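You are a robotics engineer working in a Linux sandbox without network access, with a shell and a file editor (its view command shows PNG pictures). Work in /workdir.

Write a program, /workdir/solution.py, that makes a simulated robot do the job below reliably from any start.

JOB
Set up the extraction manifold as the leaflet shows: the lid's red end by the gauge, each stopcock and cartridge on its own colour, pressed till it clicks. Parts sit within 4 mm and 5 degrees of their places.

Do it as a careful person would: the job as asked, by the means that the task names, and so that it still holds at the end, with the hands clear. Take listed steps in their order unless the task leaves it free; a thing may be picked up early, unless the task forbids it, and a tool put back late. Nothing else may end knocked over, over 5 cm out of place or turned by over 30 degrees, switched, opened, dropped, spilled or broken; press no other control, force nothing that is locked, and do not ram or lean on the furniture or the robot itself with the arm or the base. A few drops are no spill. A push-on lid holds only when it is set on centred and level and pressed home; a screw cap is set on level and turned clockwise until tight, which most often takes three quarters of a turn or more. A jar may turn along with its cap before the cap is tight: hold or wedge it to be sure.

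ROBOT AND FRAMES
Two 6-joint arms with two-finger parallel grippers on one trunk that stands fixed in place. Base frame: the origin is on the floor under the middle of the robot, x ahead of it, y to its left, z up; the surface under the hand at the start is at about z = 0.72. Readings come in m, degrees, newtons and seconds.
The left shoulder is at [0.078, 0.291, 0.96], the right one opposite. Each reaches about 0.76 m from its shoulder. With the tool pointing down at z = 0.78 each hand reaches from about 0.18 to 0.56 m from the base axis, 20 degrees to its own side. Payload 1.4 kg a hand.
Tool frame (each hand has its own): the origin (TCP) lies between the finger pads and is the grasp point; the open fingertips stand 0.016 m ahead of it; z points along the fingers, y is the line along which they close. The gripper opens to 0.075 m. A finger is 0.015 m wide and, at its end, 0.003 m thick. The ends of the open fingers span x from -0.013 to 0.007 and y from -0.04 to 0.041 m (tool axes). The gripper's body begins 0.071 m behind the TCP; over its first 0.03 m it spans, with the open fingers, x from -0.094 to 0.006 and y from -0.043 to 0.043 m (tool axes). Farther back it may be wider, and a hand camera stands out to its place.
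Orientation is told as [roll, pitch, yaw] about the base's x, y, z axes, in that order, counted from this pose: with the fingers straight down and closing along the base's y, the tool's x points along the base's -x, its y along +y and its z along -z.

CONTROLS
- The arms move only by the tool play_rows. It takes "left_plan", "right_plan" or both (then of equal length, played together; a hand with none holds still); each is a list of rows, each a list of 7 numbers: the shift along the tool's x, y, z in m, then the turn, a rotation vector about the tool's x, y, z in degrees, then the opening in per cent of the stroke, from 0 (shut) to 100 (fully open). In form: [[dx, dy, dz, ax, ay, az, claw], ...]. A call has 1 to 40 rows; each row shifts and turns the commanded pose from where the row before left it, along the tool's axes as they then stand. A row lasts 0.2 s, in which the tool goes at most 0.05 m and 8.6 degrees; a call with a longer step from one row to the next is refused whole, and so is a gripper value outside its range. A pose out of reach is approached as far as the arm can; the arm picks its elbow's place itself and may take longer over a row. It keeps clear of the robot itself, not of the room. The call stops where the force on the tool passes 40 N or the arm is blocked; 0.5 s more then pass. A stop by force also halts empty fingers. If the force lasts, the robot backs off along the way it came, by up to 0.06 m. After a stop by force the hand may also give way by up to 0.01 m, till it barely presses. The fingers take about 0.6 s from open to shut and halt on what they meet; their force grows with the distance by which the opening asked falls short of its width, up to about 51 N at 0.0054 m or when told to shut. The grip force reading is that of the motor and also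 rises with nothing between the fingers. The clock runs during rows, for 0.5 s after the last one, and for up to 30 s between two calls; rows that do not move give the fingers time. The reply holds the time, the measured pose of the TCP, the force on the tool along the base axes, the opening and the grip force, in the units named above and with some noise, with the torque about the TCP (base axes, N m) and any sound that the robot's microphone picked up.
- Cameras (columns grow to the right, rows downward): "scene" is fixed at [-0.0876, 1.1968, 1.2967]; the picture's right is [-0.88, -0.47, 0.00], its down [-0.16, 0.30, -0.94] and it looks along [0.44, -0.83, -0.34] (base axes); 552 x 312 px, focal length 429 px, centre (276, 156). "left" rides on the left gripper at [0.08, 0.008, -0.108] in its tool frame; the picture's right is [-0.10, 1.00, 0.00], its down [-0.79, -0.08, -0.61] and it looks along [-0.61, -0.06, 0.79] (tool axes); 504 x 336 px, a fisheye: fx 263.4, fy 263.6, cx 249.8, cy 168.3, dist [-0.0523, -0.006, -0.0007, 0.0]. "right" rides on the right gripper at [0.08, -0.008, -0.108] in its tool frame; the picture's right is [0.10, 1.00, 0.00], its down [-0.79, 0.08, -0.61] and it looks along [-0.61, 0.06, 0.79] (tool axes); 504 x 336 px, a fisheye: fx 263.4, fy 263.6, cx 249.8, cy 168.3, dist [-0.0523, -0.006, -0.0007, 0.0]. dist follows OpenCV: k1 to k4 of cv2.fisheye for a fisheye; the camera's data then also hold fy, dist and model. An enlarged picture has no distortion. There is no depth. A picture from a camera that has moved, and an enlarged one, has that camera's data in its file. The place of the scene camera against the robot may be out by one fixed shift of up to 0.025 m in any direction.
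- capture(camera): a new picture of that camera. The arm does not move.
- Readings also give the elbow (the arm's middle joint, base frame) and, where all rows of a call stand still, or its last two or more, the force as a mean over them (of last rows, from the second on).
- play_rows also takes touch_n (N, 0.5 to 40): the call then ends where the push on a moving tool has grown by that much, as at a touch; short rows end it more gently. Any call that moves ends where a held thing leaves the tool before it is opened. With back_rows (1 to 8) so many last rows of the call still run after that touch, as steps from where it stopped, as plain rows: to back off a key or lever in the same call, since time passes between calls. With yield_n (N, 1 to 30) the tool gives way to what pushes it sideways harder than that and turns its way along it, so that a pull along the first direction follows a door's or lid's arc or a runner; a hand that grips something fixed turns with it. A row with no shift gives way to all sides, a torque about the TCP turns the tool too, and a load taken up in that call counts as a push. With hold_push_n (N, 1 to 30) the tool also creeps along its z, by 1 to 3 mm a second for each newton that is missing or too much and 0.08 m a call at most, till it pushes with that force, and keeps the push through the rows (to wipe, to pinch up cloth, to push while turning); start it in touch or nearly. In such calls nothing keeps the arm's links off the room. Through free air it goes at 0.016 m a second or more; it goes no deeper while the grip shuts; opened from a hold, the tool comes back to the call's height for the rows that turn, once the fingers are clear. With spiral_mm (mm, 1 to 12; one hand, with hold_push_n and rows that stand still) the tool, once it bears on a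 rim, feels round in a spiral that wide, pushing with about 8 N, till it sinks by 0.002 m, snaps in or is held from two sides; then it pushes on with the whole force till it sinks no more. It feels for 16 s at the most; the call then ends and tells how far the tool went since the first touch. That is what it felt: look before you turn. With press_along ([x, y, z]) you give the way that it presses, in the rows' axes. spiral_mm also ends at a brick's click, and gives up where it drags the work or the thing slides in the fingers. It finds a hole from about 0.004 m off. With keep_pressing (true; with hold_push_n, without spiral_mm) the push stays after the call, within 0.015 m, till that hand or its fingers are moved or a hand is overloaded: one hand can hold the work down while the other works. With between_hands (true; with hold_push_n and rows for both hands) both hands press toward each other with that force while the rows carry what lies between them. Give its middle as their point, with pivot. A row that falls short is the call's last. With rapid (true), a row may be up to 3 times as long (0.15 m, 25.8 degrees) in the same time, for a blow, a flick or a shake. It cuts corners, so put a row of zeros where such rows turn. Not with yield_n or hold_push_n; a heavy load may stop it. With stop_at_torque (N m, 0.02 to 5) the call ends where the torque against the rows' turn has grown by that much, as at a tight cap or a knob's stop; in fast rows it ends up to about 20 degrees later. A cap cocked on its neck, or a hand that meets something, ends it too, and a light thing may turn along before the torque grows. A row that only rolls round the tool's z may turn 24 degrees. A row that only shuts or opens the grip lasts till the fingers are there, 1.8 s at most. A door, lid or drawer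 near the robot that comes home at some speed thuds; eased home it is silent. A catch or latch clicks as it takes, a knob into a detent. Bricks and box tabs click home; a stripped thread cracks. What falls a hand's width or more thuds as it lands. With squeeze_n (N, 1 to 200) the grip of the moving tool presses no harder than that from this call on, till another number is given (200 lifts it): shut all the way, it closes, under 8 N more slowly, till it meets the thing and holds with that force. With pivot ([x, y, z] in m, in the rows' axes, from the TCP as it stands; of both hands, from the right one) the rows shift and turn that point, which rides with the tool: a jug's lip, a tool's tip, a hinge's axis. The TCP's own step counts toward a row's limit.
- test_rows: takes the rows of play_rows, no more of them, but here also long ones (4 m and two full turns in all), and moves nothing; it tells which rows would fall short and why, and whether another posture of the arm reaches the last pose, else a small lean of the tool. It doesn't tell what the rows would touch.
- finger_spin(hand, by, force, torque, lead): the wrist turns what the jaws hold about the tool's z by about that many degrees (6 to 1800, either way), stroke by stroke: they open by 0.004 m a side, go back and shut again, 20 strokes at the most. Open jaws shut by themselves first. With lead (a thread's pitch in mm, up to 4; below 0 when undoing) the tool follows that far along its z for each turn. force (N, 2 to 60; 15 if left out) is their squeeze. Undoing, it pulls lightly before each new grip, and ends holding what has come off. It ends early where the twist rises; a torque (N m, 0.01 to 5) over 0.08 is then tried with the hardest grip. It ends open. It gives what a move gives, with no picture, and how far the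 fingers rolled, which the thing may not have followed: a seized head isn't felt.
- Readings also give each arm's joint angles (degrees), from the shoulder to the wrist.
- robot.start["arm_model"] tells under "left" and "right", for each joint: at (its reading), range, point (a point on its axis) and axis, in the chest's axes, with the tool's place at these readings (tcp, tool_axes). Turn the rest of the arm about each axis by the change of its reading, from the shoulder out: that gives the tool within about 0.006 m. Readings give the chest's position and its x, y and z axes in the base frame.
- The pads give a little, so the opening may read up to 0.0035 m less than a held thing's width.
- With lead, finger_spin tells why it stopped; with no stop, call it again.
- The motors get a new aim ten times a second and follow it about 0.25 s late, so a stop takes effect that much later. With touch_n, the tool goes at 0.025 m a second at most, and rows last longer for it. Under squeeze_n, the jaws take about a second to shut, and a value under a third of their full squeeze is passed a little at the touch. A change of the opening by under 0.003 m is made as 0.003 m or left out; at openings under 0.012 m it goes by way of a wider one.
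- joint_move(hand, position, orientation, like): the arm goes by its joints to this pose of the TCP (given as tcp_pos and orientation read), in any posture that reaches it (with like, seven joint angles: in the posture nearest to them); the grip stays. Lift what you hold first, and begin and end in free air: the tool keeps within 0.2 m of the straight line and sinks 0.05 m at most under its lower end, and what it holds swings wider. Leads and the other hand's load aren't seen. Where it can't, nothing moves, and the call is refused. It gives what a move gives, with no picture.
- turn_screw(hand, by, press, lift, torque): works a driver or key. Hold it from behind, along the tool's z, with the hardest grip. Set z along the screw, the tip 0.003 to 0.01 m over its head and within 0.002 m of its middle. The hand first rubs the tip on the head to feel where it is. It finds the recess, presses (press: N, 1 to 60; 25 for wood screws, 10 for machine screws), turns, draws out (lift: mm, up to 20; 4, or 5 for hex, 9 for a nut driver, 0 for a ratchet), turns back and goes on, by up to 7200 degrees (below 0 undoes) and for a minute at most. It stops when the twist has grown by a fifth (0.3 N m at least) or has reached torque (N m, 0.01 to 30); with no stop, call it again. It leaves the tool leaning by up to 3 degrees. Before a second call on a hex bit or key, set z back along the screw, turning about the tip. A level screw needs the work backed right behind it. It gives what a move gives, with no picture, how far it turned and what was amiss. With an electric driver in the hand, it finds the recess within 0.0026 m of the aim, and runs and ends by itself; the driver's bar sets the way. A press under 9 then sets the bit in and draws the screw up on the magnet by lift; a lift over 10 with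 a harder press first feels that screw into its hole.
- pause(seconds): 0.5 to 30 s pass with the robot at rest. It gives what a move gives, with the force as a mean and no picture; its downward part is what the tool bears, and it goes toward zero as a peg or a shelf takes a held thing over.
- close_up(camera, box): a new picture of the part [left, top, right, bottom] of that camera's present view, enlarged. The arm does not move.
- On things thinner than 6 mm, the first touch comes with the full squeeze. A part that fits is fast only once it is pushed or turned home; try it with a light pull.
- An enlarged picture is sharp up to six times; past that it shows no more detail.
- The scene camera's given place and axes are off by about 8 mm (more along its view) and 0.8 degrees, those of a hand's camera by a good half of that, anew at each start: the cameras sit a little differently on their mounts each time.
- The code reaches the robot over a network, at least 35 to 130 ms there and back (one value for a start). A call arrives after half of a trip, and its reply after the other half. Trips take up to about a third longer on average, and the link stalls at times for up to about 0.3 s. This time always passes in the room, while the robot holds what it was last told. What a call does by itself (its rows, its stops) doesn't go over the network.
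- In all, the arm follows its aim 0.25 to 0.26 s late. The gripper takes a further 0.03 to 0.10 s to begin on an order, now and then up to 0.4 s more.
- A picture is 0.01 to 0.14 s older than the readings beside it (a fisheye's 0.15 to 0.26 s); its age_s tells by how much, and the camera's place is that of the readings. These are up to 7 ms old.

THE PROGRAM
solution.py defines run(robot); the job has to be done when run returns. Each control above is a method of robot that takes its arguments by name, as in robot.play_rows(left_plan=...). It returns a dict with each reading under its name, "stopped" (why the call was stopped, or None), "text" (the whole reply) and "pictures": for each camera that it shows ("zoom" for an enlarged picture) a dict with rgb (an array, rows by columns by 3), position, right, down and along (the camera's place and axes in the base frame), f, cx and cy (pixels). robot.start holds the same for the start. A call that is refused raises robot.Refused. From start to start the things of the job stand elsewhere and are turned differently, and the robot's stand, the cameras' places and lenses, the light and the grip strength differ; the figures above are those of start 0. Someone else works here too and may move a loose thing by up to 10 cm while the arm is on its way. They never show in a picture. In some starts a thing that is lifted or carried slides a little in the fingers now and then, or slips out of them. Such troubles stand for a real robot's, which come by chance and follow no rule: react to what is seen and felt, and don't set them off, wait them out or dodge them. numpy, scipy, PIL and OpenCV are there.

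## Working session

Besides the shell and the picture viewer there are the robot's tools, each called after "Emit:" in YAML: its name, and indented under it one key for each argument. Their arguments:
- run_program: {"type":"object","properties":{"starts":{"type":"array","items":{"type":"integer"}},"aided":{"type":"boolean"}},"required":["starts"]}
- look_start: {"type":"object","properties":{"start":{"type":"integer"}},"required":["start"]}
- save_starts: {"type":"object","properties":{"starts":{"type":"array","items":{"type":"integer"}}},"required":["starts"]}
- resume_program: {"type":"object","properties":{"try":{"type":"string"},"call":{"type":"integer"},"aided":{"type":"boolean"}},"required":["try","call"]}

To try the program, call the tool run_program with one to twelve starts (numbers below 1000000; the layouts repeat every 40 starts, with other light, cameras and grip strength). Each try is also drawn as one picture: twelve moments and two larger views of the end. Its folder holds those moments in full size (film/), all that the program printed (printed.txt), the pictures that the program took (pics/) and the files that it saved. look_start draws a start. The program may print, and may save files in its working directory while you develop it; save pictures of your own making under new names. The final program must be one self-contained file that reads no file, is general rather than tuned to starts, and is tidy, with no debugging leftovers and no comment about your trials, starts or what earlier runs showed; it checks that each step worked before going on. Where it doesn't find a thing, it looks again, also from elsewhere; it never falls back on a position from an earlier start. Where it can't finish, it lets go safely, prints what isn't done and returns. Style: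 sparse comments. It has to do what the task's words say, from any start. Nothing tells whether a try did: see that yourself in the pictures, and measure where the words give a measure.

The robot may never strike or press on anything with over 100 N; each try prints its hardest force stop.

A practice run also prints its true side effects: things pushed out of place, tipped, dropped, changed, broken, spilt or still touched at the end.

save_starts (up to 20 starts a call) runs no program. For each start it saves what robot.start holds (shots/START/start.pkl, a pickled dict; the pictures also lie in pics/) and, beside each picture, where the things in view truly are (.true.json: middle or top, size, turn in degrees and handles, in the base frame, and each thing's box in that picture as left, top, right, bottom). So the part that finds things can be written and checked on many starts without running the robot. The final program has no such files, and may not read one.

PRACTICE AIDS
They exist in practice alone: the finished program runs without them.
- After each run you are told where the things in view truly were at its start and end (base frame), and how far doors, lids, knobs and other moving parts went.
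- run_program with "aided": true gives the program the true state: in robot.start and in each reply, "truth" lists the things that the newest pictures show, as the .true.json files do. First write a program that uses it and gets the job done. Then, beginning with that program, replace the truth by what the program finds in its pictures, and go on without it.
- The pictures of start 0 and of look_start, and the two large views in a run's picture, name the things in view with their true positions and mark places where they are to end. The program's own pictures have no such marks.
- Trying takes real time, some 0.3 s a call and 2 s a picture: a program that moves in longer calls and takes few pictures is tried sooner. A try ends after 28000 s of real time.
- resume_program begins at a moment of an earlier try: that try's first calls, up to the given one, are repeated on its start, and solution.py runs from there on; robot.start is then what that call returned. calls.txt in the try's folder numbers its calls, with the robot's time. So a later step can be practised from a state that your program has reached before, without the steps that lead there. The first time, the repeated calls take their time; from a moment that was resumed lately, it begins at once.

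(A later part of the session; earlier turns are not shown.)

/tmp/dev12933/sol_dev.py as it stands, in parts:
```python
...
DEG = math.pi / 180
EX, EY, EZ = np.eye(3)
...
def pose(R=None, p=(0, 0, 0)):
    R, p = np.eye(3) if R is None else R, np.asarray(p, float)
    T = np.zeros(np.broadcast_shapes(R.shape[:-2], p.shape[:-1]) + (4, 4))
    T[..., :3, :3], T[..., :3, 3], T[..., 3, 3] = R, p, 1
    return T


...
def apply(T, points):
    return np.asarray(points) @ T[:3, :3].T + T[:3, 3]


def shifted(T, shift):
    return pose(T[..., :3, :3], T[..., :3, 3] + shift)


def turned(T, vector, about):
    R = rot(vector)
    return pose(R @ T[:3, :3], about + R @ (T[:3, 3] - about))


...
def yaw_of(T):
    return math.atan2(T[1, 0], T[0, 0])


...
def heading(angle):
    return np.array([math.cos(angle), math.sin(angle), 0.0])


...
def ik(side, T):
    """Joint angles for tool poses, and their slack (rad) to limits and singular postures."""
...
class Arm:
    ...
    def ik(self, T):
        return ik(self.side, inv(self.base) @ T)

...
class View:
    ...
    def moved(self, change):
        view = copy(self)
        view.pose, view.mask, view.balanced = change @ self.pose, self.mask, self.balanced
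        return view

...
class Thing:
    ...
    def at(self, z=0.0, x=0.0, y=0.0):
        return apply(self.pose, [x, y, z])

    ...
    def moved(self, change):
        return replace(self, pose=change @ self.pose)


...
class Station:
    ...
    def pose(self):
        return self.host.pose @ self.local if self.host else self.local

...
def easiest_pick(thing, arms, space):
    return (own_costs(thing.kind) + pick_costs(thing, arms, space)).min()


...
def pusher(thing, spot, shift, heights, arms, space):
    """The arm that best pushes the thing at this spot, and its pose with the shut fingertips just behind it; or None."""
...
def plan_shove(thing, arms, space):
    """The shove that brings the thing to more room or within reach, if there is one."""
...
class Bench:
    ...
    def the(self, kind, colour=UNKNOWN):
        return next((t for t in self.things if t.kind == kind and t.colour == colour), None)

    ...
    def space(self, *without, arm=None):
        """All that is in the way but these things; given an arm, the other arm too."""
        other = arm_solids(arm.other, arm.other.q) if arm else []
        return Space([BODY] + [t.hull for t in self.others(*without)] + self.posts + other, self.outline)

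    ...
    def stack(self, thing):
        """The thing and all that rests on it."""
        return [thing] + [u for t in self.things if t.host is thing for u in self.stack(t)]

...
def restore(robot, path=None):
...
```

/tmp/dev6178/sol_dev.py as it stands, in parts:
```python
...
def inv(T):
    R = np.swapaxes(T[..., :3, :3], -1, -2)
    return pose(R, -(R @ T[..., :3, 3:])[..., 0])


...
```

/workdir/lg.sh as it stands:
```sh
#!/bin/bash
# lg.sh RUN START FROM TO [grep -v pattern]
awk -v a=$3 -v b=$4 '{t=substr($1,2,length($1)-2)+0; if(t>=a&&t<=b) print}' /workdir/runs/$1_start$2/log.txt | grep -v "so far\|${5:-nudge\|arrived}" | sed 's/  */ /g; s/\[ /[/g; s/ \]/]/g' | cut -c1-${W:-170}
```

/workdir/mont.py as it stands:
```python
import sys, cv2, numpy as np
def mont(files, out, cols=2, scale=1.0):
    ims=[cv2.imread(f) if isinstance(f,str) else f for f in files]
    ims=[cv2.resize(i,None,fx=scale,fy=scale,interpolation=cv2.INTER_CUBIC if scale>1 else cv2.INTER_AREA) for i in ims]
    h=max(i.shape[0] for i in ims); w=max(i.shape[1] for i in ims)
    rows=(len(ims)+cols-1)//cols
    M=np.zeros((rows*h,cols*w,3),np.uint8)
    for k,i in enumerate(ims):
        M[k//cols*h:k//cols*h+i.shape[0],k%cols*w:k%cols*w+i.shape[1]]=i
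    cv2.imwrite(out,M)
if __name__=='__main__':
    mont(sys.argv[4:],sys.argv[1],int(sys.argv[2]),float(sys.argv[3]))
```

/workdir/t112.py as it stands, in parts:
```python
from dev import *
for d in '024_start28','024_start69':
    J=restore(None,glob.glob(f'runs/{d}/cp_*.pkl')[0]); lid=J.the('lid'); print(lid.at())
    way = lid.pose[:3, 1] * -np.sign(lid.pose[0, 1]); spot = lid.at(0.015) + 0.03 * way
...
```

```bash
cd /workdir && cat > t113.py <<'EOF'
from dev import *
for d in '024_start28','024_start69':
    J=restore(None,glob.glob(f'runs/{d}/cp_*.pkl')[0]); lid=J.the('lid'); print(lid.at(), yaw_of(lid.pose)/DEG)
    sp=J.space(lid)
    for x in (-0.095,-0.06,-0.03,0,0.06,0.095):
        out=[]
        for h in 0.018,0.025,0.028:
            for a in (150,180,210):
                c=pusher(lid,apply(lid.pose,(x,0,0.016)),0.04*heading(a*DEG),[h],J.arms,sp)
                out.append('-' if not c else f"{c[0].side[0]}{np.arccos(-c[1][2,2])/DEG:.0f}")
        print(x,out)
    print('graspable: dx, turn')
    for dx in (0,-.02,-.04,-.06,-.08):
        print(dx,[f"{easiest_pick(replace(lid,pose=shifted(turned(lid.pose,(0,0,a*DEG),lid.centre),dx*EX)),J.arms,sp):.1f}" for a in (-60,-45,-30,-15,0,15,30,45,60)])
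EOF
python3 t113.py
```

```text
[ 0.75 -0.16  0.72] 91.59743290478892
-0.095 ['-', '-', '-', 'r60', '-', '-', 'r60', 'r60', 'r60']
-0.06 ['-', '-', '-', '-', '-', '-', 'r60', 'r60', 'r60']
-0.03 ['-', '-', '-', '-', '-', '-', 'r60', '-', '-']
0 ['-', '-', '-', '-', '-', '-', 'r60', '-', '-']
0.06 ['-', '-', '-', '-', '-', '-', '-', '-', '-']
0.095 ['-', '-', '-', '-', '-', '-', '-', '-', '-']
graspable: dx, turn
0 ['3.0', '3.7', 'inf', 'inf', 'inf', 'inf', 'inf', 'inf', '5.0']
-0.02 ['1.8', '2.6', '4.8', 'inf', 'inf', 'inf', 'inf', 'inf', '3.7']
-0.04 ['1.1', '1.8', '3.0', 'inf', 'inf', 'inf', 'inf', '6.0', '3.5']
-0.06 ['1.1', '1.1', '2.3', '4.6', 'inf', 'inf', 'inf', '5.1', '5.8']
-0.08 ['0.9', '1.1', '1.5', '2.9', 'inf', 'inf', 'inf', '7.7', 'inf']
[ 0.73 -0.07  0.72] 90.24549898569593
-0.095 ['r60', '-', '-', 'r60', 'r60', 'r60', 'r60', 'r60', 'r60']
-0.06 ['-', '-', '-', 'r60', '-', '-', 'r60', 'r60', 'r60']
-0.03 ['-', '-', '-', 'r60', '-', '-', 'r60', '-', '-']
0 ['-', '-', '-', '-', '-', '-', 'r60', '-', '-']
0.06 ['-', '-', '-', '-', '-', '-', '-', '-', '-']
0.095 ['-', '-', '-', '-', '-', '-', '-', '-', '-']
graspable: dx, turn
0 ['3.0', '3.2', '5.9', 'inf', 'inf', 'inf', 'inf', 'inf', 'inf']
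-0.02 ['1.7', '2.3', '3.4', 'inf', 'inf', 'inf', 'inf', 'inf', '5.0']
-0.04 ['1.1', '1.5', '2.4', '4.9', 'inf', 'inf', 'inf', 'inf', '3.3']
-0.06 ['1.7', '1.1', '1.6', '3.1', 'inf', 'inf', '4.5', '3.3', '2.4']
-0.08 ['2.6', '1.2', '1.1', '2.4', '5.6', '5.0', '3.6', '2.4', '1.7']
```

View /workdir/v/a.png

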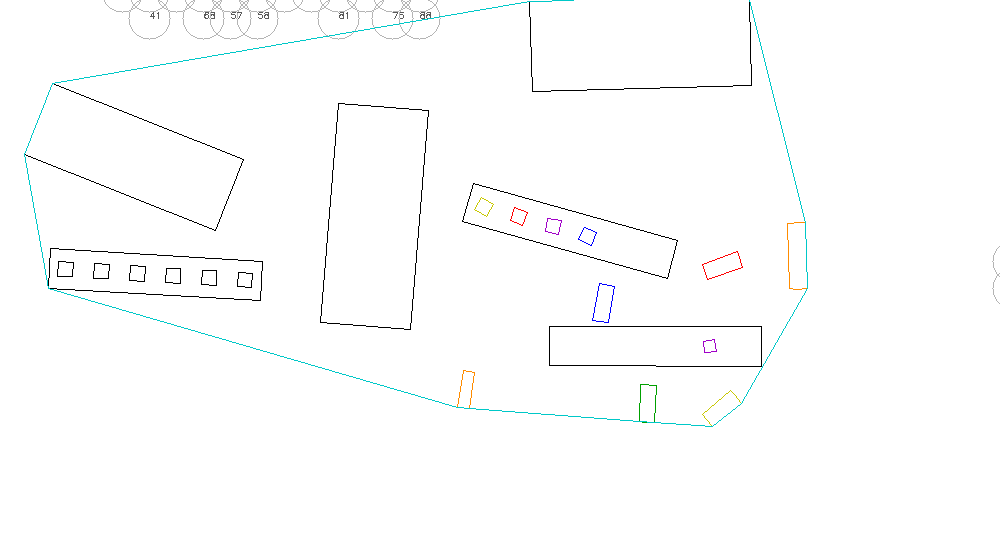

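```bash
cd /workdir && cat > t114.py <<'EOF'
from dev import *
J=restore(None,glob.glob('runs/023_start21/cp_955*.pkl')[0]); t=J.the('stopcock',1); tank=J.the('tank'); p0=t.pose
print(apply(inv(tank.pose),t.centre))
for d in (0,.01,.02,.025,.03,.035,.04,.05,.06):
    t.pose=shifted(p0,-d*tank.pose[:3,1]); sp=J.space(t); t0=time.time()
    p=plan_shove(t,J.arms,sp)
    print(d,f"{easiest_pick(t,J.arms,sp):.1f}",p and (p.arm.side,p.way[:2],p.length,f"{easiest_pick(t.moved(pose(None,(p.length-.005)*p.way)),J.arms,sp):.1f}"),f"{time.time()-t0:.0f}s",flush=True)
t.pose=p0
for h in .02,.035,.05:
    c=pusher(tank,apply(tank.pose,(0,-0.038,0)),0.04*tank.pose[:3,1],[h],J.arms,J.space(*J.stack(tank)))
    print(h,c and (c[0].side,c[1][:3,2],apply(inv(tank.pose),c[1][:3,3]),c[0].ik(c[1])[0]/DEG))
EOF
python3 t114.py
```

```text
Traceback (most recent call last):
  File "/workdir/t114.py", line 2, in <module>
    J=restore(None,glob.glob('runs/023_start21/cp_955*.pkl')[0]); t=J.the('stopcock',1); tank=J.the('tank'); p0=t.pose
                   ~~~~~~~~~~~~~~~~~~~~~~~~~~~~~~~~~~~~~~~~~^^^
IndexError: list index out of range
```

```bash
cd /workdir && sed -i "s/cp_955\*/cp_95*/" t114.py && python3 t114.py
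```

```text
[ 0.02 -0.06  0.01]
0 11.9 ('right', array([-0.98, -0.17]), np.float64(0.049999999999999996), '9.1') 35s
0.01 5.3 ('right', array([-0.94, -0.34]), np.float64(0.065), '3.7') 15s
0.02 3.7 ('right', array([-0.87, -0.5 ]), np.float64(0.065), '1.9') 4s
0.025 3.7 ('right', array([-0.94, -0.34]), np.float64(0.065), '1.6') 3s
0.03 3.7 ('right', array([-0.94, -0.34]), np.float64(0.065), '1.4') 4s
0.035 3.7 ('left', array([-0.94, -0.34]), np.float64(0.065), '1.4') 4s
0.04 3.7 ('left', array([-0.98, -0.17]), np.float64(0.065), '1.4') 4s
0.05 1.6 ('left', array([-1.,  0.]), np.float64(0.065), '1.4') 4s
0.06 1.4 ('left', array([-0.98,  0.17]), np.float64(0.06499999999999999), '1.4') 4s
0.02 ('left', array([ 0.13,  0.22, -0.97]), array([-0.  , -0.06,  0.04]), array([ 37.95,  53.95,  82.24,  46.83, 104.24, -51.8 ]))
0.035 ('left', array([ 0.13,  0.22, -0.97]), array([-0.  , -0.06,  0.05]), array([ 37.93,  52.17,  81.76,  49.07, 104.24, -51.82]))
0.05 ('left', array([ 0.22,  0.13, -0.97]), array([-0.  , -0.06,  0.07]), array([ 37.57,  43.48,  93.44,  38.16, 103.23, -53.08]))
```

```bash
cd /workdir && ./lg.sh 023 27 621 878 | cut -c1-170 | grep -v "travel\|arrived\|watch\|anchored\|aimed" | head -90
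```

```text
[621] CHECKPOINT red stopcock call 452 cpu 73 wall 887
[621] == orange stopcock 0 5
[637] fit78 search orange stopcock q0.45 0.44/20 0.46/24 0.55/24 [-113.34 123.3 -13.42] [10.08 94.27 -55.01]
[637] leg left 7.817 tilt 90 [-8.66 -5. 36.5] w0.013 to lid [0.54 0.23 0.85]
[643] fit79 spot orange stopcock q0.44 [-3.2 3.66 0.49] [34.5 -31.99 -1.63]
[643] fit80 rack stopcock rack q0.35 [5.88 3.13 -0.4] [0.01 -0.17 -0.15]
[643] leg right 7.844 tilt 90 [-9.66 2.59 36.5] w0.013 to lid [0.54 0.23 0.85]
[650] fit81 spot orange stopcock q0.42 [-1.94 3.09 1.21] [-11.03 10.9 0.07]
[652] fit82 spot orange stopcock q0.44 0.45/200 0.44/198 [-1.08 0.64 -0.93] [8.45 -8.01 0.16]
[652] fit83 rack stopcock rack q0.23 [-0.31 5.7 -1.52] [-0.04 0. 0.11]
[658] TROUBLE the fingers landed on something [0.34 0.12 0.73]
[672] fit84 search stopcock rack q0.72 0.79/130 0.74/134 0.65/132 [3.13 -1.86 -0.23] [-0.02 0.03 0.43]
[672] leg right 6.771 tilt 90 [-9.66 2.59 36.5] w0.013 to lid [0.54 0.23 0.85]
[680] fit85 spot orange stopcock q0.50 [-6.24 0.58 1.49] [-1.82 1.58 0.12]
[682] fit86 spot orange stopcock q0.48 0.47/220 0.49/209 [-0.17 0.28 -1.35] [-10.3 9.71 0.04]
[691] shut 0.0147 [-1.22 0. 1.89] -0.5237
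[692] fit87 hold orange stopcock q0.45 [1.28 1.9 1.96] [28.86 -25.99 -2.14]
[692] seat 0.2026 lid -60 0
[702] fit88 sight orange stopcock q0.46 0.56/68 0.43/162 [0.02 -0.84 -0.49] [-0.16 0.51 -41.07]
[702] fit88 sight lid q0.65 0.65/578 0.66/262 [1.71 -2.68 0.42] [-0.71 0.05 -0.08]
[708] fit89 sight orange stopcock q0.45 0.30/34 0.55/67 [-0.15 -4.35 -2.84] [-2.56 -0.75 21.92]
[708] fit89 sight lid q0.61 0.62/537 0.62/179 [-0.2 -3.19 -1.62] [0.17 -0.04 -1.]
[713] dipped [0.25 -1.35 -4.58]
[714] PECK stopcock lid 0 [-2.93 -0.98 -12.81]
[715] lowered [-1.41 -0.8 -2.74]
[720] fit90 sight orange stopcock q0.53 0.38/102 0.79/69 [-1.81 3.62 2.01] [-0.24 0.03 46.41]
[720] fit90 sight lid q0.62 0.62/614 0.63/399 [-0.41 2.92 2.08] [-0.11 -0.2 0.66]
[720] SEATED orange stopcock [0.18 1.3 -0.26] [0.08 0.22 45.75]
[720] leg left 0.5028 tilt 30 [5.96 7.77 39.53] w0.013 to lid [0.54 0.23 0.85]
[729] fit91 spot orange stopcock q0.54 [0.37 -0.48 1.87] [0.19 -0.04 -19.85]
[729] leg left 0.3195 tilt 30 [7.77 5.96 39.53] w0.013 to lid [0.54 0.23 0.85]
[732] fit92 spot orange stopcock q0.46 [0.25 0.11 1.6] [-0.02 0.29 -31.14]
[734] fit93 spot orange stopcock q0.48 0.47/151 0.51/153 [1.09 0.82 0.72] [-0.14 -0.39 -3.01]
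[742] shut 0.0173 [0.96 0. -0.53] -0.1591
[742] TROUBLE the fingers did not close on the orange stopcock [0.54 0.23 0.87]
[745] leg left 0.8937 tilt 45 [5.84 10.11 37.36] w0.013 to lid [0.54 0.23 0.85]
[746] fit94 spot orange stopcock q0.46 [-2.3 -2.74 0.75] [0.38 0.42 14.]
[749] fit95 spot orange stopcock q0.43 0.43/175 0.45/179 [1.14 1.11 1.94] [-0.2 -0.41 -0.13]
[757] shut 0.0173 [-0.7 -0. -0.34] -0.1549
[757] TROUBLE the fingers did not close on the orange stopcock [0.54 0.23 0.87]
[760] leg left 0.8541 tilt 30 [5.96 7.77 39.53] w0.013 to lid [0.54 0.23 0.85]
[762] fit96 spot orange stopcock q0.44 [-3.96 -2.43 0.39] [0.35 0.39 10.5]
[764] fit97 spot orange stopcock q0.27 0.23/190 0.33/192 [1.86 1.02 2.61] [0.71 0.03 12.61]
[764] TROUBLE the orange stopcock is not where it was [0.54 0.23 0.87]
[783] fit98 search orange stopcock q0.43 0.43/46 0.44/40 0.50/33 [1.01 0.25 -0.3] [-0.1 -0.97 62.69]
[783] leg left 0.6375 tilt 45 [7.11 9.26 37.36] w0.013 to lid [0.54 0.23 0.85]
[791] fit99 spot orange stopcock q0.43 [-3.07 -1.4 2.43] [0.32 0.14 -22.86]
[791] leg left 0.48 tilt 30 [3.75 9.05 39.53] w0.013 to lid [0.54 0.23 0.85]
[794] fit100 spot orange stopcock q0.42 [-4.84 -1.56 1.42] [0.1 0.39 -3.23]
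[796] fit101 spot orange stopcock q0.34 0.36/164 0.33/158 [-6.09 0.72 6.33] [0.12 -1.62 -29.58]
[804] SAYS heard: thud
[804] shut 0 [0.24 0. 0.67] -3.013
[804] TROUBLE the fingers did not close on the orange stopcock [0.54 0.23 0.87]
[807] leg left 0.4971 tilt 30 [6.93 6.93 39.53] w0.013 to lid [0.54 0.23 0.85]
[810] fit102 spot orange stopcock q0.01 [1.19 1.12 -0.13] [0.76 0.03 -29.28]
[810] TROUBLE the orange stopcock is not where it was [0.54 0.23 0.87]
[828] fit103 search orange stopcock q0.47 0.60/6 0.55/21 [21.12 169.36 -145.35] [96.1 -19.53 76.85]
[828] leg left 12.63 tilt 90 [10. -7.67 36.5] w0.013 to lid [0.54 0.23 0.85]
[836] fit104 spot orange stopcock q0.79 [0.08 -1.08 1.22] [-39.05 50.91 0.73]
[836] leg left 11.27 tilt 90 [11.64 4.82 36.5] w0.013 to lid [0.54 0.23 0.85]
[838] fit105 spot orange stopcock q0.79 [-1.21 -0.58 0.83] [-0.39 0.4 0.16]
[840] fit106 spot orange stopcock q0.78 0.80/201 0.79/199 [2.08 -0. 0.39] [0.33 -0.05 -0.04]
[849] shut 0.0115 [-1.07 0. -2.96] 0.2937
[850] fit107 hold orange stopcock q0.80 [0.59 -0.07 -0.18] [1.18 -1.85 -0.23]
[850] seat 4.728 lid -75 0
[859] fit108 sight orange stopcock q0.69 0.60/60 0.75/137 [-0.31 0.18 -0.25] [0.49 -0.02 1.99]
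[859] fit108 sight lid q0.64 0.66/550 0.60/326 [5.37 2.08 0.88] [1.31 -0.04 -0.23]
[864] fit109 sight orange stopcock q0.73 0.66/59 0.79/133 [-0.21 0.38 -0.2] [0.28 0.29 -1.07]
[864] fit109 sight lid q0.65 0.57/476 0.84/221 [-0.35 0.95 -0.52] [0.29 0.15 0.09]
[868] dipped [-0.28 0.18 -0.71]
[869] PECK stopcock lid 0 [0.03 1.46 -9.08]
[871] press 8 10.89 [0.18 1.35 -0.64] None
[872] press 14 10.93 [-0.27 1.13 -2.73] None
[874] SAYS heard: snap
[874] press 18 10.95 [-0.81 1.33 -5.36] None
[878] CHECKPOINT orange stopcock call 605 cpu 107 wall 1221
[878] == yellow stopcock 0 5
[878] leg left 5.992 tilt -60 [10.25 -2.75 45.73] w0.013 to lid [0.51 0.23 0.85]
```

```bash
cd /workdir && d=runs/023_start27 && python3 mont.py v/a.png 4 0.8 $d/f079_spot0.jpg $d/f086_spot1.jpg $d/f087_hold0.jpg $d/f089_sight1.jpg $d/f090_sight1.jpg $d/f093_spot1.jpg $d/f101_spot1.jpg $d/f106_spot1.jpg
```

```text
(no output)
```

```bash
cd /workdir && cat src/40_fit.py
```

```text
# ------------------------------------------------------- fitting shapes to pictures

DRAWS = np.random.default_rng(0).normal(size=(600, 6)) * (np.arange(600) > 5)[:, None]
BARREL = np.array([0.0065 * heading(a * DEG) + z * EZ for a in range(0, 360, 10) for z in np.arange(0.011, 0.033, 0.0012)])


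@dataclass(eq=False)
class Thing:
    kind: str
    pose: np.ndarray
    colour: int = UNKNOWN
    host: "Thing" = None
    depth: float = 0.0
    lost: bool = False
    fast: bool = False

    def __str__(self):
        return self.kind if self.colour == UNKNOWN else f"{COLOURS[self.colour]} {self.kind}"

    @property
    def shape(self):
        return SHAPES[self.kind]

    @property
    def solids(self):
        own = self.shape.solids
        return replace(own, pose=self.pose @ own.pose, paint=np.where(own.paint == OWN, self.colour, own.paint))

    @property
    def hull(self):
        return replace(HULLS[self.kind], pose=self.pose @ HULLS[self.kind].pose)

    @property
    def axis(self):
        return self.pose[:3, 2]

    @property
    def upright(self):
        return self.pose[2, 2] > 0.7

    @property
    def root(self):
        return self.host.root if self.host else self

    def at(self, z=0.0, x=0.0, y=0.0):
        return apply(self.pose, [x, y, z])

    @property
    def centre(self):
        return self.at(EXTENT[self.kind][2] / 2)

    @property
    def corners(self):
        return apply(self.pose, np.array(list(product((-0.5, 0.5), (-0.5, 0.5), (0, 1)))) * EXTENT[self.kind])

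    def moved(self, change):
        return replace(self, pose=change @ self.pose)


def edge_strength(inner, outer, inside, outside, step):
    """From 0 to 1: how much two colours (hsv) and the step between them look like an edge between these paints."""
    coloured = (inner >= 0) & (inner < WHITE)
    suits = likeness(np.where(inner == GLASS, UNKNOWN, inner), inside, 0.7 * coloured) * likeness(outer, outside)
    suits *= 1 - 0.9 * ((coloured | (inner == GLASS) | (inner == BRASS)) & (inner != outer)) * likeness(inner, outside)
    suits *= (inside[..., 2] < outside[..., 2]) | ~np.isin(inner, (DARK, AMBER, GLASS)) | np.isin(outer, (DARK, AMBER))
    return (0.03 + suits) * step ** 2 / (step ** 2 + 0.1 ** 2)


class Outline:
    """The edges of a thing that a view should show, and the steps in colour found across them."""

    def __init__(self, thing, view, others, reach=0.0):
        shape, own = thing.shape, thing.solids
        here, onward = shape.edges(apply(inv(thing.pose), view.eye))
        P = own.points(shape.k, here)
        pixels = view.project(P)
        along = view.project(own.points(shape.k, onward)) - pixels
        keep = np.flatnonzero((shape.lot < norm(along) / 5) & view.sees(pixels))
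        keep = keep[in_sight(P[keep], view.eye, *view.other_arm)]
        P, pixels, k = P[keep], pixels[keep], shape.k[keep]
        normal = unit(along[keep] @ [[0, 1], [-1, 0]])

        scene = Solids.join([own] + [t.hull if t.kind == "tank" else t.solids for t in others])
        depth, hit, face = (a.reshape(2, -1) for a in scene.cast(view.eye, view.rays(np.r_[pixels - normal, pixels + normal])))
        flip = (hit[1] == k) & (hit[0] != k)
        normal[flip] *= -1
        depth, hit, face = (np.where(flip, a[::-1], a) for a in (depth, hit, face))
        distance = norm(P - view.eye)
        shown = (hit[0] == k) & ((hit[1] != k) | (face[0] != face[1])) & (depth[1] > distance - 0.003 - 3 * distance / view.lens.f[0])
        paint = np.where((hit < 0) | (hit >= len(own)) & (scene.paint[hit] == GLASS), UNKNOWN, scene.paint[hit])
        alike = paint[0] == paint[1]
        shown &= ~alike | (((face[0] != face[1]) | own.mark[k] | (depth[1] > distance + 0.004)) & (paint[0] != GLASS))

        self.view, self.k, self.points = view, k[shown], P[shown]
        self.pixels, self.normal, self.paint = pixels[shown], normal[shown], paint[:, shown]
        self.scale = view.lens.f[0] / norm(thing.centre - view.eye)
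        if reach and len(self):
            self._find_steps(int(np.clip(reach * self.scale, 3, 45)) + 3)

    def __len__(self):
        return len(self.k)

    def _find_steps(self, span):
        ticks = np.arange(-span, span + 1.0)
        line = self.pixels[:, None] + ticks[:, None] * self.normal[:, None]
        aside = self.normal[:, None] @ [[0, 1], [-1, 0]]
        rgb = sum(sample(self.view.balanced, line + s * aside) for s in (-1, 0, 1)) / 3
        slope = norm(rgb[:, 2:] - rgb[:, :-2])
        before, peak, after = slope[:, :-2], slope[:, 1:-1], slope[:, 2:]
        hsv, seen = hsv_of(rgb), self.view.sees(line)
        tops = (peak > before) & (peak >= after) & seen[:, :-4] & seen[:, 4:]
        self.strength = tops * edge_strength(*self.paint[:, :, None], hsv[:, :-4], hsv[:, 4:], peak)
        self.places = ticks[2:-2] + np.clip((after - before) / (4 * peak - 2 * (after + before) + 1e-9), -0.5, 0.5)

    def misses(self, pixels, blur):
        """For the edge points at these pixels: how far off the likeliest step is, and its weight."""
        miss = self.places - ((pixels - self.pixels) * self.normal).sum(1)[:, None]
        score = self.strength / (1 + (miss / blur) ** 2) ** 2
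        chosen = np.arange(len(self)), score.argmax(1)
        return miss[chosen], score[chosen]

    def scores(self, pixels=None):
        return self.misses(self.pixels if pixels is None else pixels, 2 + 0.00015 * self.scale)[1]

    def agreement(self, changes, blur):
        """For each rigid change of the thing, the summed strength of the blurred picture's steps under its edges."""
        few, width = slice(None, None, len(self) // 70 + 1), max(blur * self.scale, 1.2)
        image = cv2.blur(self.view.balanced, (int(0.75 * width) * 2 + 1,) * 2)
        pixels = self.view.project(self.points[few] @ changes[:, :3, :3].transpose(0, 2, 1) + changes[:, None, :3, 3])
        inside, outside = (sample(image, pixels + side * width * self.normal[few]) for side in (-1, 1))
        strength = edge_strength(*self.paint[:, few], hsv_of(inside), hsv_of(outside), norm(outside - inside) * 0.7)
        return len(self) * (strength * self.view.sees(pixels)).mean(1)


def spread_matrix(shift, spin, frame=np.eye(3)):
    """The information in a guess of a pose that is good to these shifts and turns along the frame's axes."""
    B = np.kron(np.eye(2), frame)
    return B @ np.diag(np.r_[np.ones(3) * shift, np.ones(3) * spin] ** -2.0) @ B.T


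def outlines_of(group, view, others, reach=0.0):
    outlines = [Outline(t, view, others + [u for u in group if u is not t], reach) for t in group]
    return [o for o in outlines if len(o)]


def likeliest(group, prior, views, others):
    """The rigid change of these things, among many drawn from the prior, that best lays their edges on those seen."""
    outlines = [o for view in views for o in outlines_of(group, view, others)]
    spread, leaders = np.linalg.cholesky(inv(prior)), np.zeros((6, 6))
    for count, shrink, blur in (600, 1.2, 0.002), (240, 0.35, 0.0012), (120, 0.12, 0.0007):
        trials = np.tile(leaders, (count // 6, 1)) + shrink * DRAWS[:count]
        changes = motion(trials @ spread.T, group[0].centre)
        score = sum(o.agreement(changes, blur) for o in outlines) / (sum(map(len, outlines)) + 30) - 0.004 * norm(trials) ** 2
        leaders = trials[np.argsort(-score)[:6]]
    return changes[score.argmax()]


@dataclass
class Fit:
    thing: Thing
    change: np.ndarray
    scores: list
    views: list

    @property
    def count(self):
        return sum(map(len, self.scores))

    @property
    def quality(self):
        return sum(s.sum() for s in self.scores) / (self.count + 5)


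STEADY, FIXED, LOOSE = (spread_matrix(*spread) for spread in ((0.0003, 0.001), (1e-6, 1e-6), (0.003, 0.012)))


def fit_all(groups, priors, views, others, reach, changes=None):
    """Moves rigid groups of things, and the cameras, till the things' edges lie on those in the views.

    The priors, and the changes to begin from, are those of the groups and then those of the views."""
    n, centres = len(groups), [group[0].centre for group in groups] + [view.eye for view in views]
    changes = np.array(changes or [np.eye(4)] * len(centres))
    for near in reach, reach / 2.5, reach / 6:
        placed, begun, outlines = [[t.moved(c) for t in group] for group, c in zip(groups, changes)], inv(changes), []
        for k, i in product(range(n), range(n, len(centres))):
            rest = others + [t for group in placed if group is not placed[k] for t in group]
            outlines += [(k, i, o) for o in outlines_of(placed[k], views[i - n].moved(changes[i]), rest, 1.5 * near)]
        for blur in near * np.array([1, 0.8, 0.6, 0.45]):
            H, scores = np.zeros((6 * len(centres),) * 2), [[np.zeros(0) for _ in views] for _ in groups]
            g = -np.concatenate([prior @ twist_of(*at) for prior, *at in zip(priors, changes, centres)])
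            pivots, now = [apply(*at) for at in zip(changes, centres)], [v.moved(c) for v, c in zip(views, changes[n:])]
            for k, prior in enumerate(priors):
                H[6 * k:6 * k + 6, 6 * k:6 * k + 6] = prior
            for k, i, o in outlines:
                view, P = now[i - n], apply(changes[k] @ begun[k], o.points)
                pixels = view.project(P)
                miss, score = o.misses(pixels, max(blur * o.scale, 1.2 + 0.0001 * o.scale))
                scores[k][i - n] = np.r_[scores[k][i - n], o.scores(pixels)]
                move = np.einsum("ni,nij->nj", o.normal, view.lens.slope(view.local(P))) @ view.pose[:3, :3].T
                J = np.hstack([move, cross(P - pivots[k], move), -move, cross(pivots[i] - P, move)])
                weight = score / (0.6 + 0.0001 * o.scale) ** 2 / (1 + len(P) / 60)
                both = np.r_[6 * k:6 * k + 6, 6 * i:6 * i + 6]
                H[np.ix_(both, both)] += J.T @ (J * weight[:, None])
                g[both] += J.T @ (miss * weight)
            changes = np.array([motion(*step) for step in zip(np.linalg.solve(H, g).reshape(-1, 6), pivots)]) @ changes
    return [Fit(group[0].moved(change), change, s, now) for group, change, s in zip(groups, changes, scores)]


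def fit(group, prior, views, others, reach, start=np.eye(4)):
    """The last view is taken to be right, unless there are many."""
    plays = [STEADY] * (len(views) - 1) + [STEADY if len(views) > 3 else FIXED]
    return fit_all([group], [prior] + plays, views, others, reach, [start] + [np.eye(4)] * len(views))[0]


def best(fits):
    return max(fits, key=lambda found: found.quality, default=None)


def locate(group, prior, views, others):
    """The better of two fits: from where the things are thought to be, and from the likeliest place round there."""
    found = fit(group, prior, views, others, 0.003)
    if found.quality < 0.75:
        found = best([found, fit(group, prior, views, others, 0.002, likeliest(group, prior, views, others))])
    return found


def best_roll(stopcock, views, others):
    """The stopcock turned about its axis to where its handle shows, or at least isn't missed."""
    def pale_patches(view):
        """Rays to the barrel, and how much more they look white than coloured."""
        points = apply(stopcock.pose, BARREL)
        rays, pixels = unit(points - view.eye), view.project(points)
        facing = -(rays * unit(apply(stopcock.pose, BARREL * (1, 1, 0)) - stopcock.at())).sum(1)
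        seen = (facing > 0.45) & view.sees(pixels) & in_sight(points, view.eye, *view.other_arm)
        hsv = hsv_of(sample(view.balanced, pixels))
        return rays, seen * facing * (2 * likeness(PALE, hsv) - 1)

    def worth(place):
        guess, total = replace(stopcock, pose=place), -abs(spin_between(stopcock.pose, place))
        handle = guess.solids.paint == PALE
        for view, (rays, pale) in zip(views, patches):
            total += pale[guess.solids[handle].cast(view.eye, rays)[0] < norm(stopcock.centre - view.eye)].sum()
            for o in outlines_of([guess], view, others, 0.0012):
                total += (o.misses(o.pixels, 2 + 0.0006 * o.scale)[1] - 0.35)[handle[o.k]].sum()
        return total

    patches = [pale_patches(view) for view in views]
    places = stopcock.pose @ pose(turn(2, np.arange(-180, 180, 12) * DEG))
    return replace(stopcock, pose=max(places[places[:, 2, 1] < 0.3], key=worth))


def pinpoint(group, prior, views, others):
    """Like locate, with any turn of a stopcock about its axis."""
    found = locate(group, prior, views, others)
    if group[0].kind == "stopcock":
        found = fit([best_roll(found.thing, views, others)], prior, views, others, 0.002)
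    return found
```

View /workdir/v/a.png

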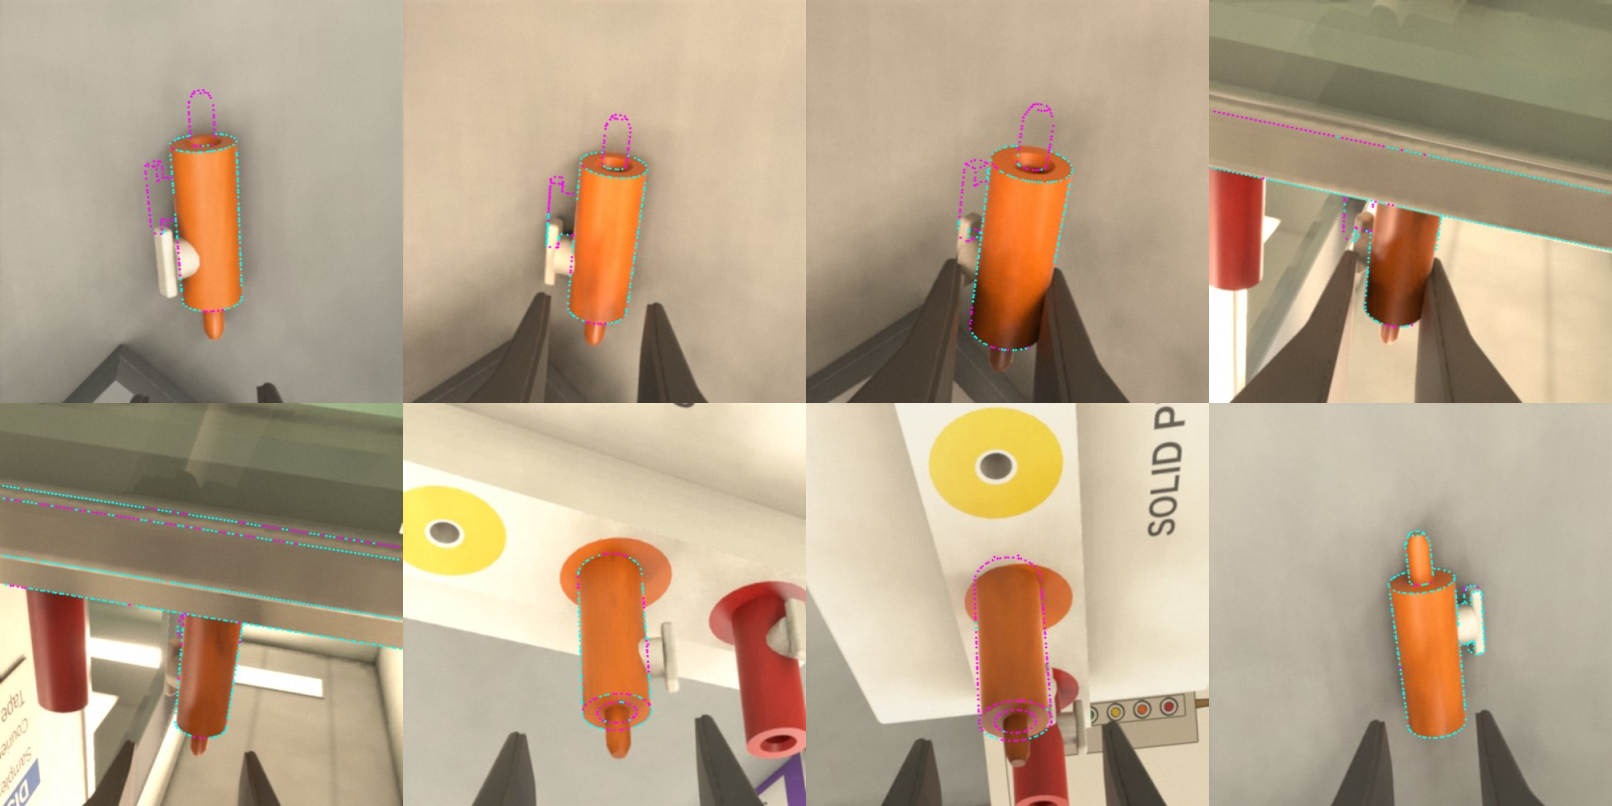

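```bash
cd /workdir && grep -h "SAYS stopped" runs/023_start*/log.txt | cut -c1-150 | sed 's/^\[[0-9]*\] //; s/row [0-9]*/row/' | sort | uniq -c; ./lg.sh 023 25 819 900 | cut -c1-170 | grep -v "travel\|arrived\|watch\|anchored" | head -40; ./lg.sh 023 25 1104 1222 | cut -c1-170 | grep -v "travel\|arrived\|watch\|anchored\|aimed" | head -40
```

```text
      7 SAYS stopped in row (left hand): the arm was blocked; the commanded pose is now the measured one
      1 SAYS stopped in row (left hand): the held thing left the tool; the commanded pose is now the measured one
      5 SAYS stopped in row (right hand): the arm was blocked; the commanded pose is now the measured one
      1 SAYS stopped in row (right hand): the force on the tool passed its limit at 40 N (the readings are from after the stop); the commanded pose 
      2 SAYS stopped in row (right hand): the held thing left the tool; the commanded pose is now the measured one
[819] CHECKPOINT yellow stopcock call 541 cpu 83 wall 1075
[819] == green stopcock 0 5
[819] leg left 6.969 tilt 90 [8.66 -5. 36.5] w0.013 to lid [0.58 0.09 0.85]
[829] fit87 spot green stopcock q0.81 [3.17 0.76 -1.27] [-0.12 -1.47 -0.2]
[831] fit88 spot green stopcock q0.77 0.80/218 0.76/221 [-1.87 -1.46 0.74] [0.25 -0.62 -0.04]
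[834] aimed 3 [0.5 -1.37] [0.69 -0.83 0.1]
[838] aimed 2 [2.89 -5.36] [-0.3 -1.42 -0.53]
[841] shut 0.0115 [-6.45 0. -1.79] -0.5265
[843] fit89 hold green stopcock q0.65 [0.31 4.2 -0.21] [-2.42 7.61 0.02]
[843] seat 0.812 lid -37.5 0
[855] fit90 sight green stopcock q0.45 0.00/38 0.59/132 [0.67 0.14 0.27] [0.56 -0.42 -42.41]
[855] fit90 sight lid q0.73 0.73/488 0.75/292 [6.27 -0.11 1.8] [0.38 0.52 0.81]
[858] aimed 2 [0.18 -0.26] [-0.54 -1.15 -1.22]
[858] fit91 sight green stopcock q0.44 0.01/38 0.61/104 [0.44 0.14 0.15] [0.11 -0.29 0.23]
[858] fit91 sight lid q0.81 0.75/457 0.95/190 [-0.27 -0.02 -0.86] [0.11 -0.04 -0.5]
[864] aimed 5 [0.25 0.16] [0.48 -1.04 -2.12]
[866] dipped [1.14 -0.46 1.78]
[868] PECK stopcock lid 0 [0.89 -0.47 -2.84]
[870] fit92 sight green stopcock q0.44 0.03/35 0.55/142 [-0.21 -0.11 -0.05] [-0.25 0.27 -0.02]
[870] fit92 sight lid q0.72 0.74/461 0.70/292 [2.04 -0.43 1.53] [0.04 0.03 0.14]
[872] aimed 1 [-0.1 0.27] [-0.23 -0.86 -1.38]
[873] dipped [-0.12 0.4 -2.44]
[875] PECK stopcock lid 1 [0.79 -2.07 -4.54]
[877] lowered [1.78 -1.79 5.34]
[881] lowered [3.08 -1.25 5.41]
[885] lowered [0.77 -1.53 5.31]
[889] lowered [2.62 1.8 5.29]
[893] lowered [0.78 -0.7 5.58]
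[897] lowered [2.21 1.43 5.52]
[1104] CHECKPOINT blue stopcock call 726 cpu 112 wall 1570
[1104] == purple stopcock 0 5
[1104] leg right 7.94 tilt 70 [11.7 3.14 40.38] w0.013 to lid [0.58 0.02 0.85]
[1109] fit114 spot purple stopcock q0.73 [0.99 0.81 -0.43] [1.39 16.15 0.28]
[1109] leg right 5.63 tilt 62 [12.25 -1.61 41.9] w0.013 to lid [0.58 0.02 0.85]
[1113] fit115 spot purple stopcock q0.78 0.74/192 0.86/186 [-0.24 -0.32 0.55] [0.31 0. -0.2]
[1121] shut 0.0119 [0.4 -0. -2.05] -0.371
[1122] fit116 hold purple stopcock q0.84 [-0.22 0.16 0.6] [-0.33 -0.49 0.1]
[1122] seat 4.759 lid 0 0
[1135] fit117 sight purple stopcock q0.75 0.77/144 0.76/117 [0.1 0.33 -0.04] [0.18 0.27 -10.98]
[1135] fit117 sight lid q0.74 0.72/359 0.77/323 [-0.63 0.11 0.35] [-0.18 0.41 -0.08]
[1135] seat 11.83 None -180 0
[1145] SAYS stopped in row 23 (right hand): the held thing left the tool; the commanded pose is now the measured one
[1145] TROUBLE the stopcock left the fingers [0.34 -0.07 0.74]
[1164] fit118 search purple stopcock q0.66 0.69/35 0.71/26 0.71/27 [13.45 11.25 -15.42] [-0.5 21.74 -6.4]
[1164] leg right 5.183 tilt 70 [12.11 -0. 40.38] w0.013 to lid [0.58 0.02 0.85]
[1174] fit119 spot purple stopcock q0.71 [-1.11 2.05 0.57] [0.28 0.92 -0.09]
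[1176] fit120 spot purple stopcock q0.72 0.74/198 0.72/192 [0.33 -0.88 0.44] [1.44 8.49 0.04]
[1183] shut 0.0115 [-1. -0. -2.7] -0.6005
[1184] fit121 hold purple stopcock q0.68 [0.12 -1.37 1.17] [-1.66 -3.11 1.62]
[1184] seat 5.039 lid 0 0
[1193] fit122 sight purple stopcock q0.71 0.80/120 0.66/150 [-0.11 0.26 -0.] [-0.01 0.76 -25.74]
[1193] fit122 sight lid q0.62 0.66/341 0.59/247 [-1.57 1.91 0.53] [0.03 -0.24 0.24]
[1199] fit123 sight purple stopcock q0.67 0.77/127 0.60/154 [-0.03 0.48 0.14] [0.13 -0.05 -0.28]
[1199] fit123 sight lid q0.63 0.68/365 0.56/192 [0.28 0.01 0.05] [0.09 -0.05 0.03]
[1204] dipped [-1.31 0.23 -2.63]
[1205] PECK stopcock lid 0 [-0.03 -1.45 -10.21]
[1207] press 8 9.759 [-0.02 -1.63 -1.34] None
[1208] SAYS heard: snap
[1208] press 14 9.906 [-2.53 -2.13 -6.07] None
[1213] CHECKPOINT purple stopcock call 789 cpu 124 wall 1736
[1222] fit124 lid lid q0.74 [-0.51 0.2 -0.05] [-0.21 0.88 -0.37]
[1222] LEVEL [-0.18 -0.73 -0.05] [-0.74 0.07 0.13]
[1222] == red cartridge 0 5
[1222] leg right 5.786 tilt -50 [4.87 6.34 61.6] w0.015 to None [0.34 0.15 0.73]
```

```bash
cd /workdir && W=1300 python3 sm.py 023 20 22 23 24 26 30 31; grep -h "LEVEL" runs/023_start*/log.txt | cut -c1-70 | paste - - 
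```

```text
S20: |c02@39 l30^,,,,,*OK |v05@110 l15^.*OK |v05@146 l15^.*OK |v05@188 l15^.*OK |v05@234 l15^.*OK |v05@274 l30^.*OK |v05@306 l30^.*OK |l02@351 r40^ l10^OK |rs05@465 r62^.* l30^..OK |os05@562 r-50^..* l30^.OK |ys05@672 r-180^ r55 r70^.* l15^.OK |gs05@797 l45^.OK |bs05@848 l15^.OK |ps05@893 r-90^ l80^.* l30^.. <stopped in row 4 (left hand)> <stopped in row 7 (left hand)>OK |rc05@1048 r-75^ l62^.OK |oc05@1124 r70^. <stopped in row 4 (right hand>OK |yc05@1169 l-50^.OK |gc05@1217 r-42^.* l-42^.OK |bc05@1324 r80^.OK |pc05@1379 l-42^.OK END@1450 cpu142
S22: |c02@40 l20 l30^,,,,,*OK |v05@112 l15^.*OK |v05@156 l30^.*OK |v05@192 l30^.*OK |v05@229 l30^.*OK |v05@267 l30^.*OK |v05@310 l30^.*OK |l02@349 l30 l40 [is not where it was]? l40 [is not where it was]? l30 [is not where it was]? l40 [is not where it was]? l40^ <stopped in row 3 (left hand)> [left fingers]?? r50^ l20^OK |rs05@560 l-180^ l70^.* l0^.OK |os05@675 l62^.* l0^..OK |ys05@786 r80^..* l15^....OK |gs05@943 l70^.* l15^.OK |bs05@1047 l15^.OK |ps05@1098 r62^.* l30^.OK |rc05@1202? l-75 [fingers landed on some]? l-75^ l-50^.OK |oc05@1310 l-60 [is not where it was]? l-60^.OK |yc05@1368 l-42^.OK |gc05@1402 r80^ l-42^.OK |bc05@1475 l-50^.OK |pc05@1518 l62^. <heard: pop>OK END@1599 cpu165
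S23: |c02@40 l0^,,,,,*OK |v05@120 l0^.*OK |v05@178 l15^.*OK |v05@220 l15^.*OK |v05@261 l30^.*OK |v05@301 l30^.*OK |v05@345 l15^.*OK |l02@393 r50^ l0^OK |rs05@522 l30^.OK |os05@566 r132^ l70^..* l0^.OK |ys05@715 r70^.* l0^.OK |gs05@797 l80^..* l0^.OK |bs05@918 l80^....* l0^.OK |ps05@1061 r62^.* l15^..OK |rc05@1183 r-60^.OK |oc05@1226 r-50^.* l-42^.OK |yc05@1310 [can't be reached] |gc05@1310 l-50^.OK |bc05@1360 r-60^.* l-30^.OK |pc05@1465 l-42^.OK |yc05@1519 [can't be reached] |yc46@1519 [can't be reached]? l105^ l62^.OK END@1650 cpu158
S24: |c02@38 l20^,,,,,*OK |v05@110 l30^.*OK |v05@152 l30^.*OK |v05@205 l15^.*OK |v05@251 l15^.*OK |v05@286 l30^.*OK |v05@322 l30^.*OK |l02@370 r50^OK |rs05@457 r70^.* l30^.OK |os05@554 l-60^..* l30 l15^.OK |ys05@666 r70^.* l15^.OK |gs05@755 r70^.* l30^.OK |bs05@861 l30^.OK |ps05@903 r70^.OK |rc05@961 [can't be reached] |oc05@961 r-50^.* l-42^.OK |yc05@1066 l-42^.OK |gc05@1116 r-60^.OK |bc05@1181 l-60^.OK |pc05@1224 r-30^.OK |rc05@1265 [can't be reached] |rc46@1265 [can't be reached]? r-90^ l62^.OK END@1405 cpu143
S26: |c02@38 l10^,,,,,*OK |v05@105 l15^.*OK |v05@140 l15^.*OK |v05@178 l15^.*OK |v05@217 l15^..*OK |v05@264 l15^.*OK |v05@309 l30^.*OK |l02@353 l50^OK |rs05@445 r90^..* l0^.OK |os05@536 l-180^ [fingers did not close ] r-50 r-90^ l55 l70^.* l0^..OK |ys05@707 r80^.* l15^.OK |gs05@800 l15^.OK |bs05@852 l62^.* l30^.OK |ps05@960 r90^ <stopped in row 4 (right hand>.* l45^.OK |rc05@1061 l-50^.OK |oc05@1110 r80^.OK |yc05@1155 l-50^.OK |gc05@1205 r-60 [fingers landed on some]? r-60^ l-60^.OK |bc05@1312 l-42^.OK |pc05@1356 l-50^..OK END@1438 cpu148
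S30: |c02@39 l30^,,,,,*OK |v05@114 l30^.*OK |v05@157 l30^.*OK |v05@210 l30^.*OK |v05@267 l30^.*OK |v05@316 l30^.*OK |v05@363 l30^.*OK |l02@411 r40^OK |rs05@510 r-180^ l62 l70^.* l30^.OK |os05@624 l-180^ l62 l70^.* l30^.OK |ys05@743 r70^.* l30^.OK |gs05@845 r70^.* l30^.OK |bs05@934 l70^.* l30 l62^.OK |ps05@1041 r-180^ r70^.OK |rc05@1133 l-50^.OK |oc05@1182 r-42^.* l-42^.OK |yc05@1266 r120^ l62^.OK |gc05@1343 r70^.OK |bc05@1386 l-50 [is not where it was]? l-42^.OK |pc05@1456 r-42^.* l-42^.OK END@1551 cpu156
S31: |c02@40 l30^,,,,,*OK |v05@114 l15^.*OK |v05@169 l15^.*OK |v05@213 l15^..*OK |v05@267 l15^.*OK |v05@304 l15^.*OK |v05@348 l15^.*OK |l02@392 [can't be reached] |l02@392 [can't be reached] |l42@392 [can't be reached]? l0 r55^ l0^OK |rs05@563 r70^.* l30^.OK |os05@664 l80^.OK |ys05@719 r-50^..* l30^.OK |gs05@834 l62 [is not where it was]? r-50^.* l30^.OK |bs05@960 l0^..OK |ps05@1022 r90^.* l15^.OK |rc05@1124 l-60^.OK |oc05@1166 r-50^.* l-50^.OK |yc05@1244 l-75^ l-42^.OK |gc05@1307 l-42^.OK |bc05@1347 l-42^.OK |pc05@1392 l-42^..OK END@1458 cpu132
[1048] LEVEL [-3.43  1.01  0.71] [-0.13 -0.08 -0.11]	[1442] LEVEL [-0.93  1.08  2.17] [ 0.07  0.3  -0.46]
[1408] LEVEL [-1.63 -1.28 -1.29] [ 0.09 -0.15  0.51]	[1801] LEVEL [ 0.37 -0.8   0.09] [-0.49 -0.52  0.13]
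[1202] LEVEL [-1.02  1.21  4.42] [-0.28  0.25 -0.04]	[1578] LEVEL [-5.8  -1.98  2.95] [ 0.16  1.17 -0.21]
[1586] LEVEL [-3.15 -3.51  0.4 ] [0.1  0.18 0.13]	[1183] LEVEL [-1.75  2.03  1.69] [0.   0.03 0.31]
[1642] LEVEL [-0.28 -0.48  1.76] [ 0.08  0.27 -0.23]	[961] LEVEL [ 1.55 -2.49 -0.35] [ 0.03  0.01 -0.16]
[1395] LEVEL [0.05 2.19 0.98] [ 0.18 -0.32  0.11]	[1222] LEVEL [-0.18 -0.73 -0.05] [-0.74  0.07  0.13]
[1733] LEVEL [-1.22  1.67  0.33] [ 0.09  0.03 -0.24]	[1061] LEVEL [ 0.73 -0.94  4.18] [-0.03  0.2   0.03]
[1432] LEVEL [0.19 0.84 3.05] [-0.15 -0.19 -0.07]	[1380] LEVEL [0.41 1.   1.92] [0.31 0.09 0.51]
[1812] LEVEL [ 0.97 -0.36  1.67] [-0.3  -0.17 -0.38]	[1133] LEVEL [ 1.16 -1.23  0.77] [ 0.46 -0.09  0.32]
[1542] LEVEL [-0.48  0.83  2.81] [-0.01  0.07  0.07]	[1124] LEVEL [ 0.3  -4.85  0.34] [-0.3   0.24 -0.15]
[1450] LEVEL [-0.13  2.15  0.88] [-1.27  0.02 -0.24]	
```

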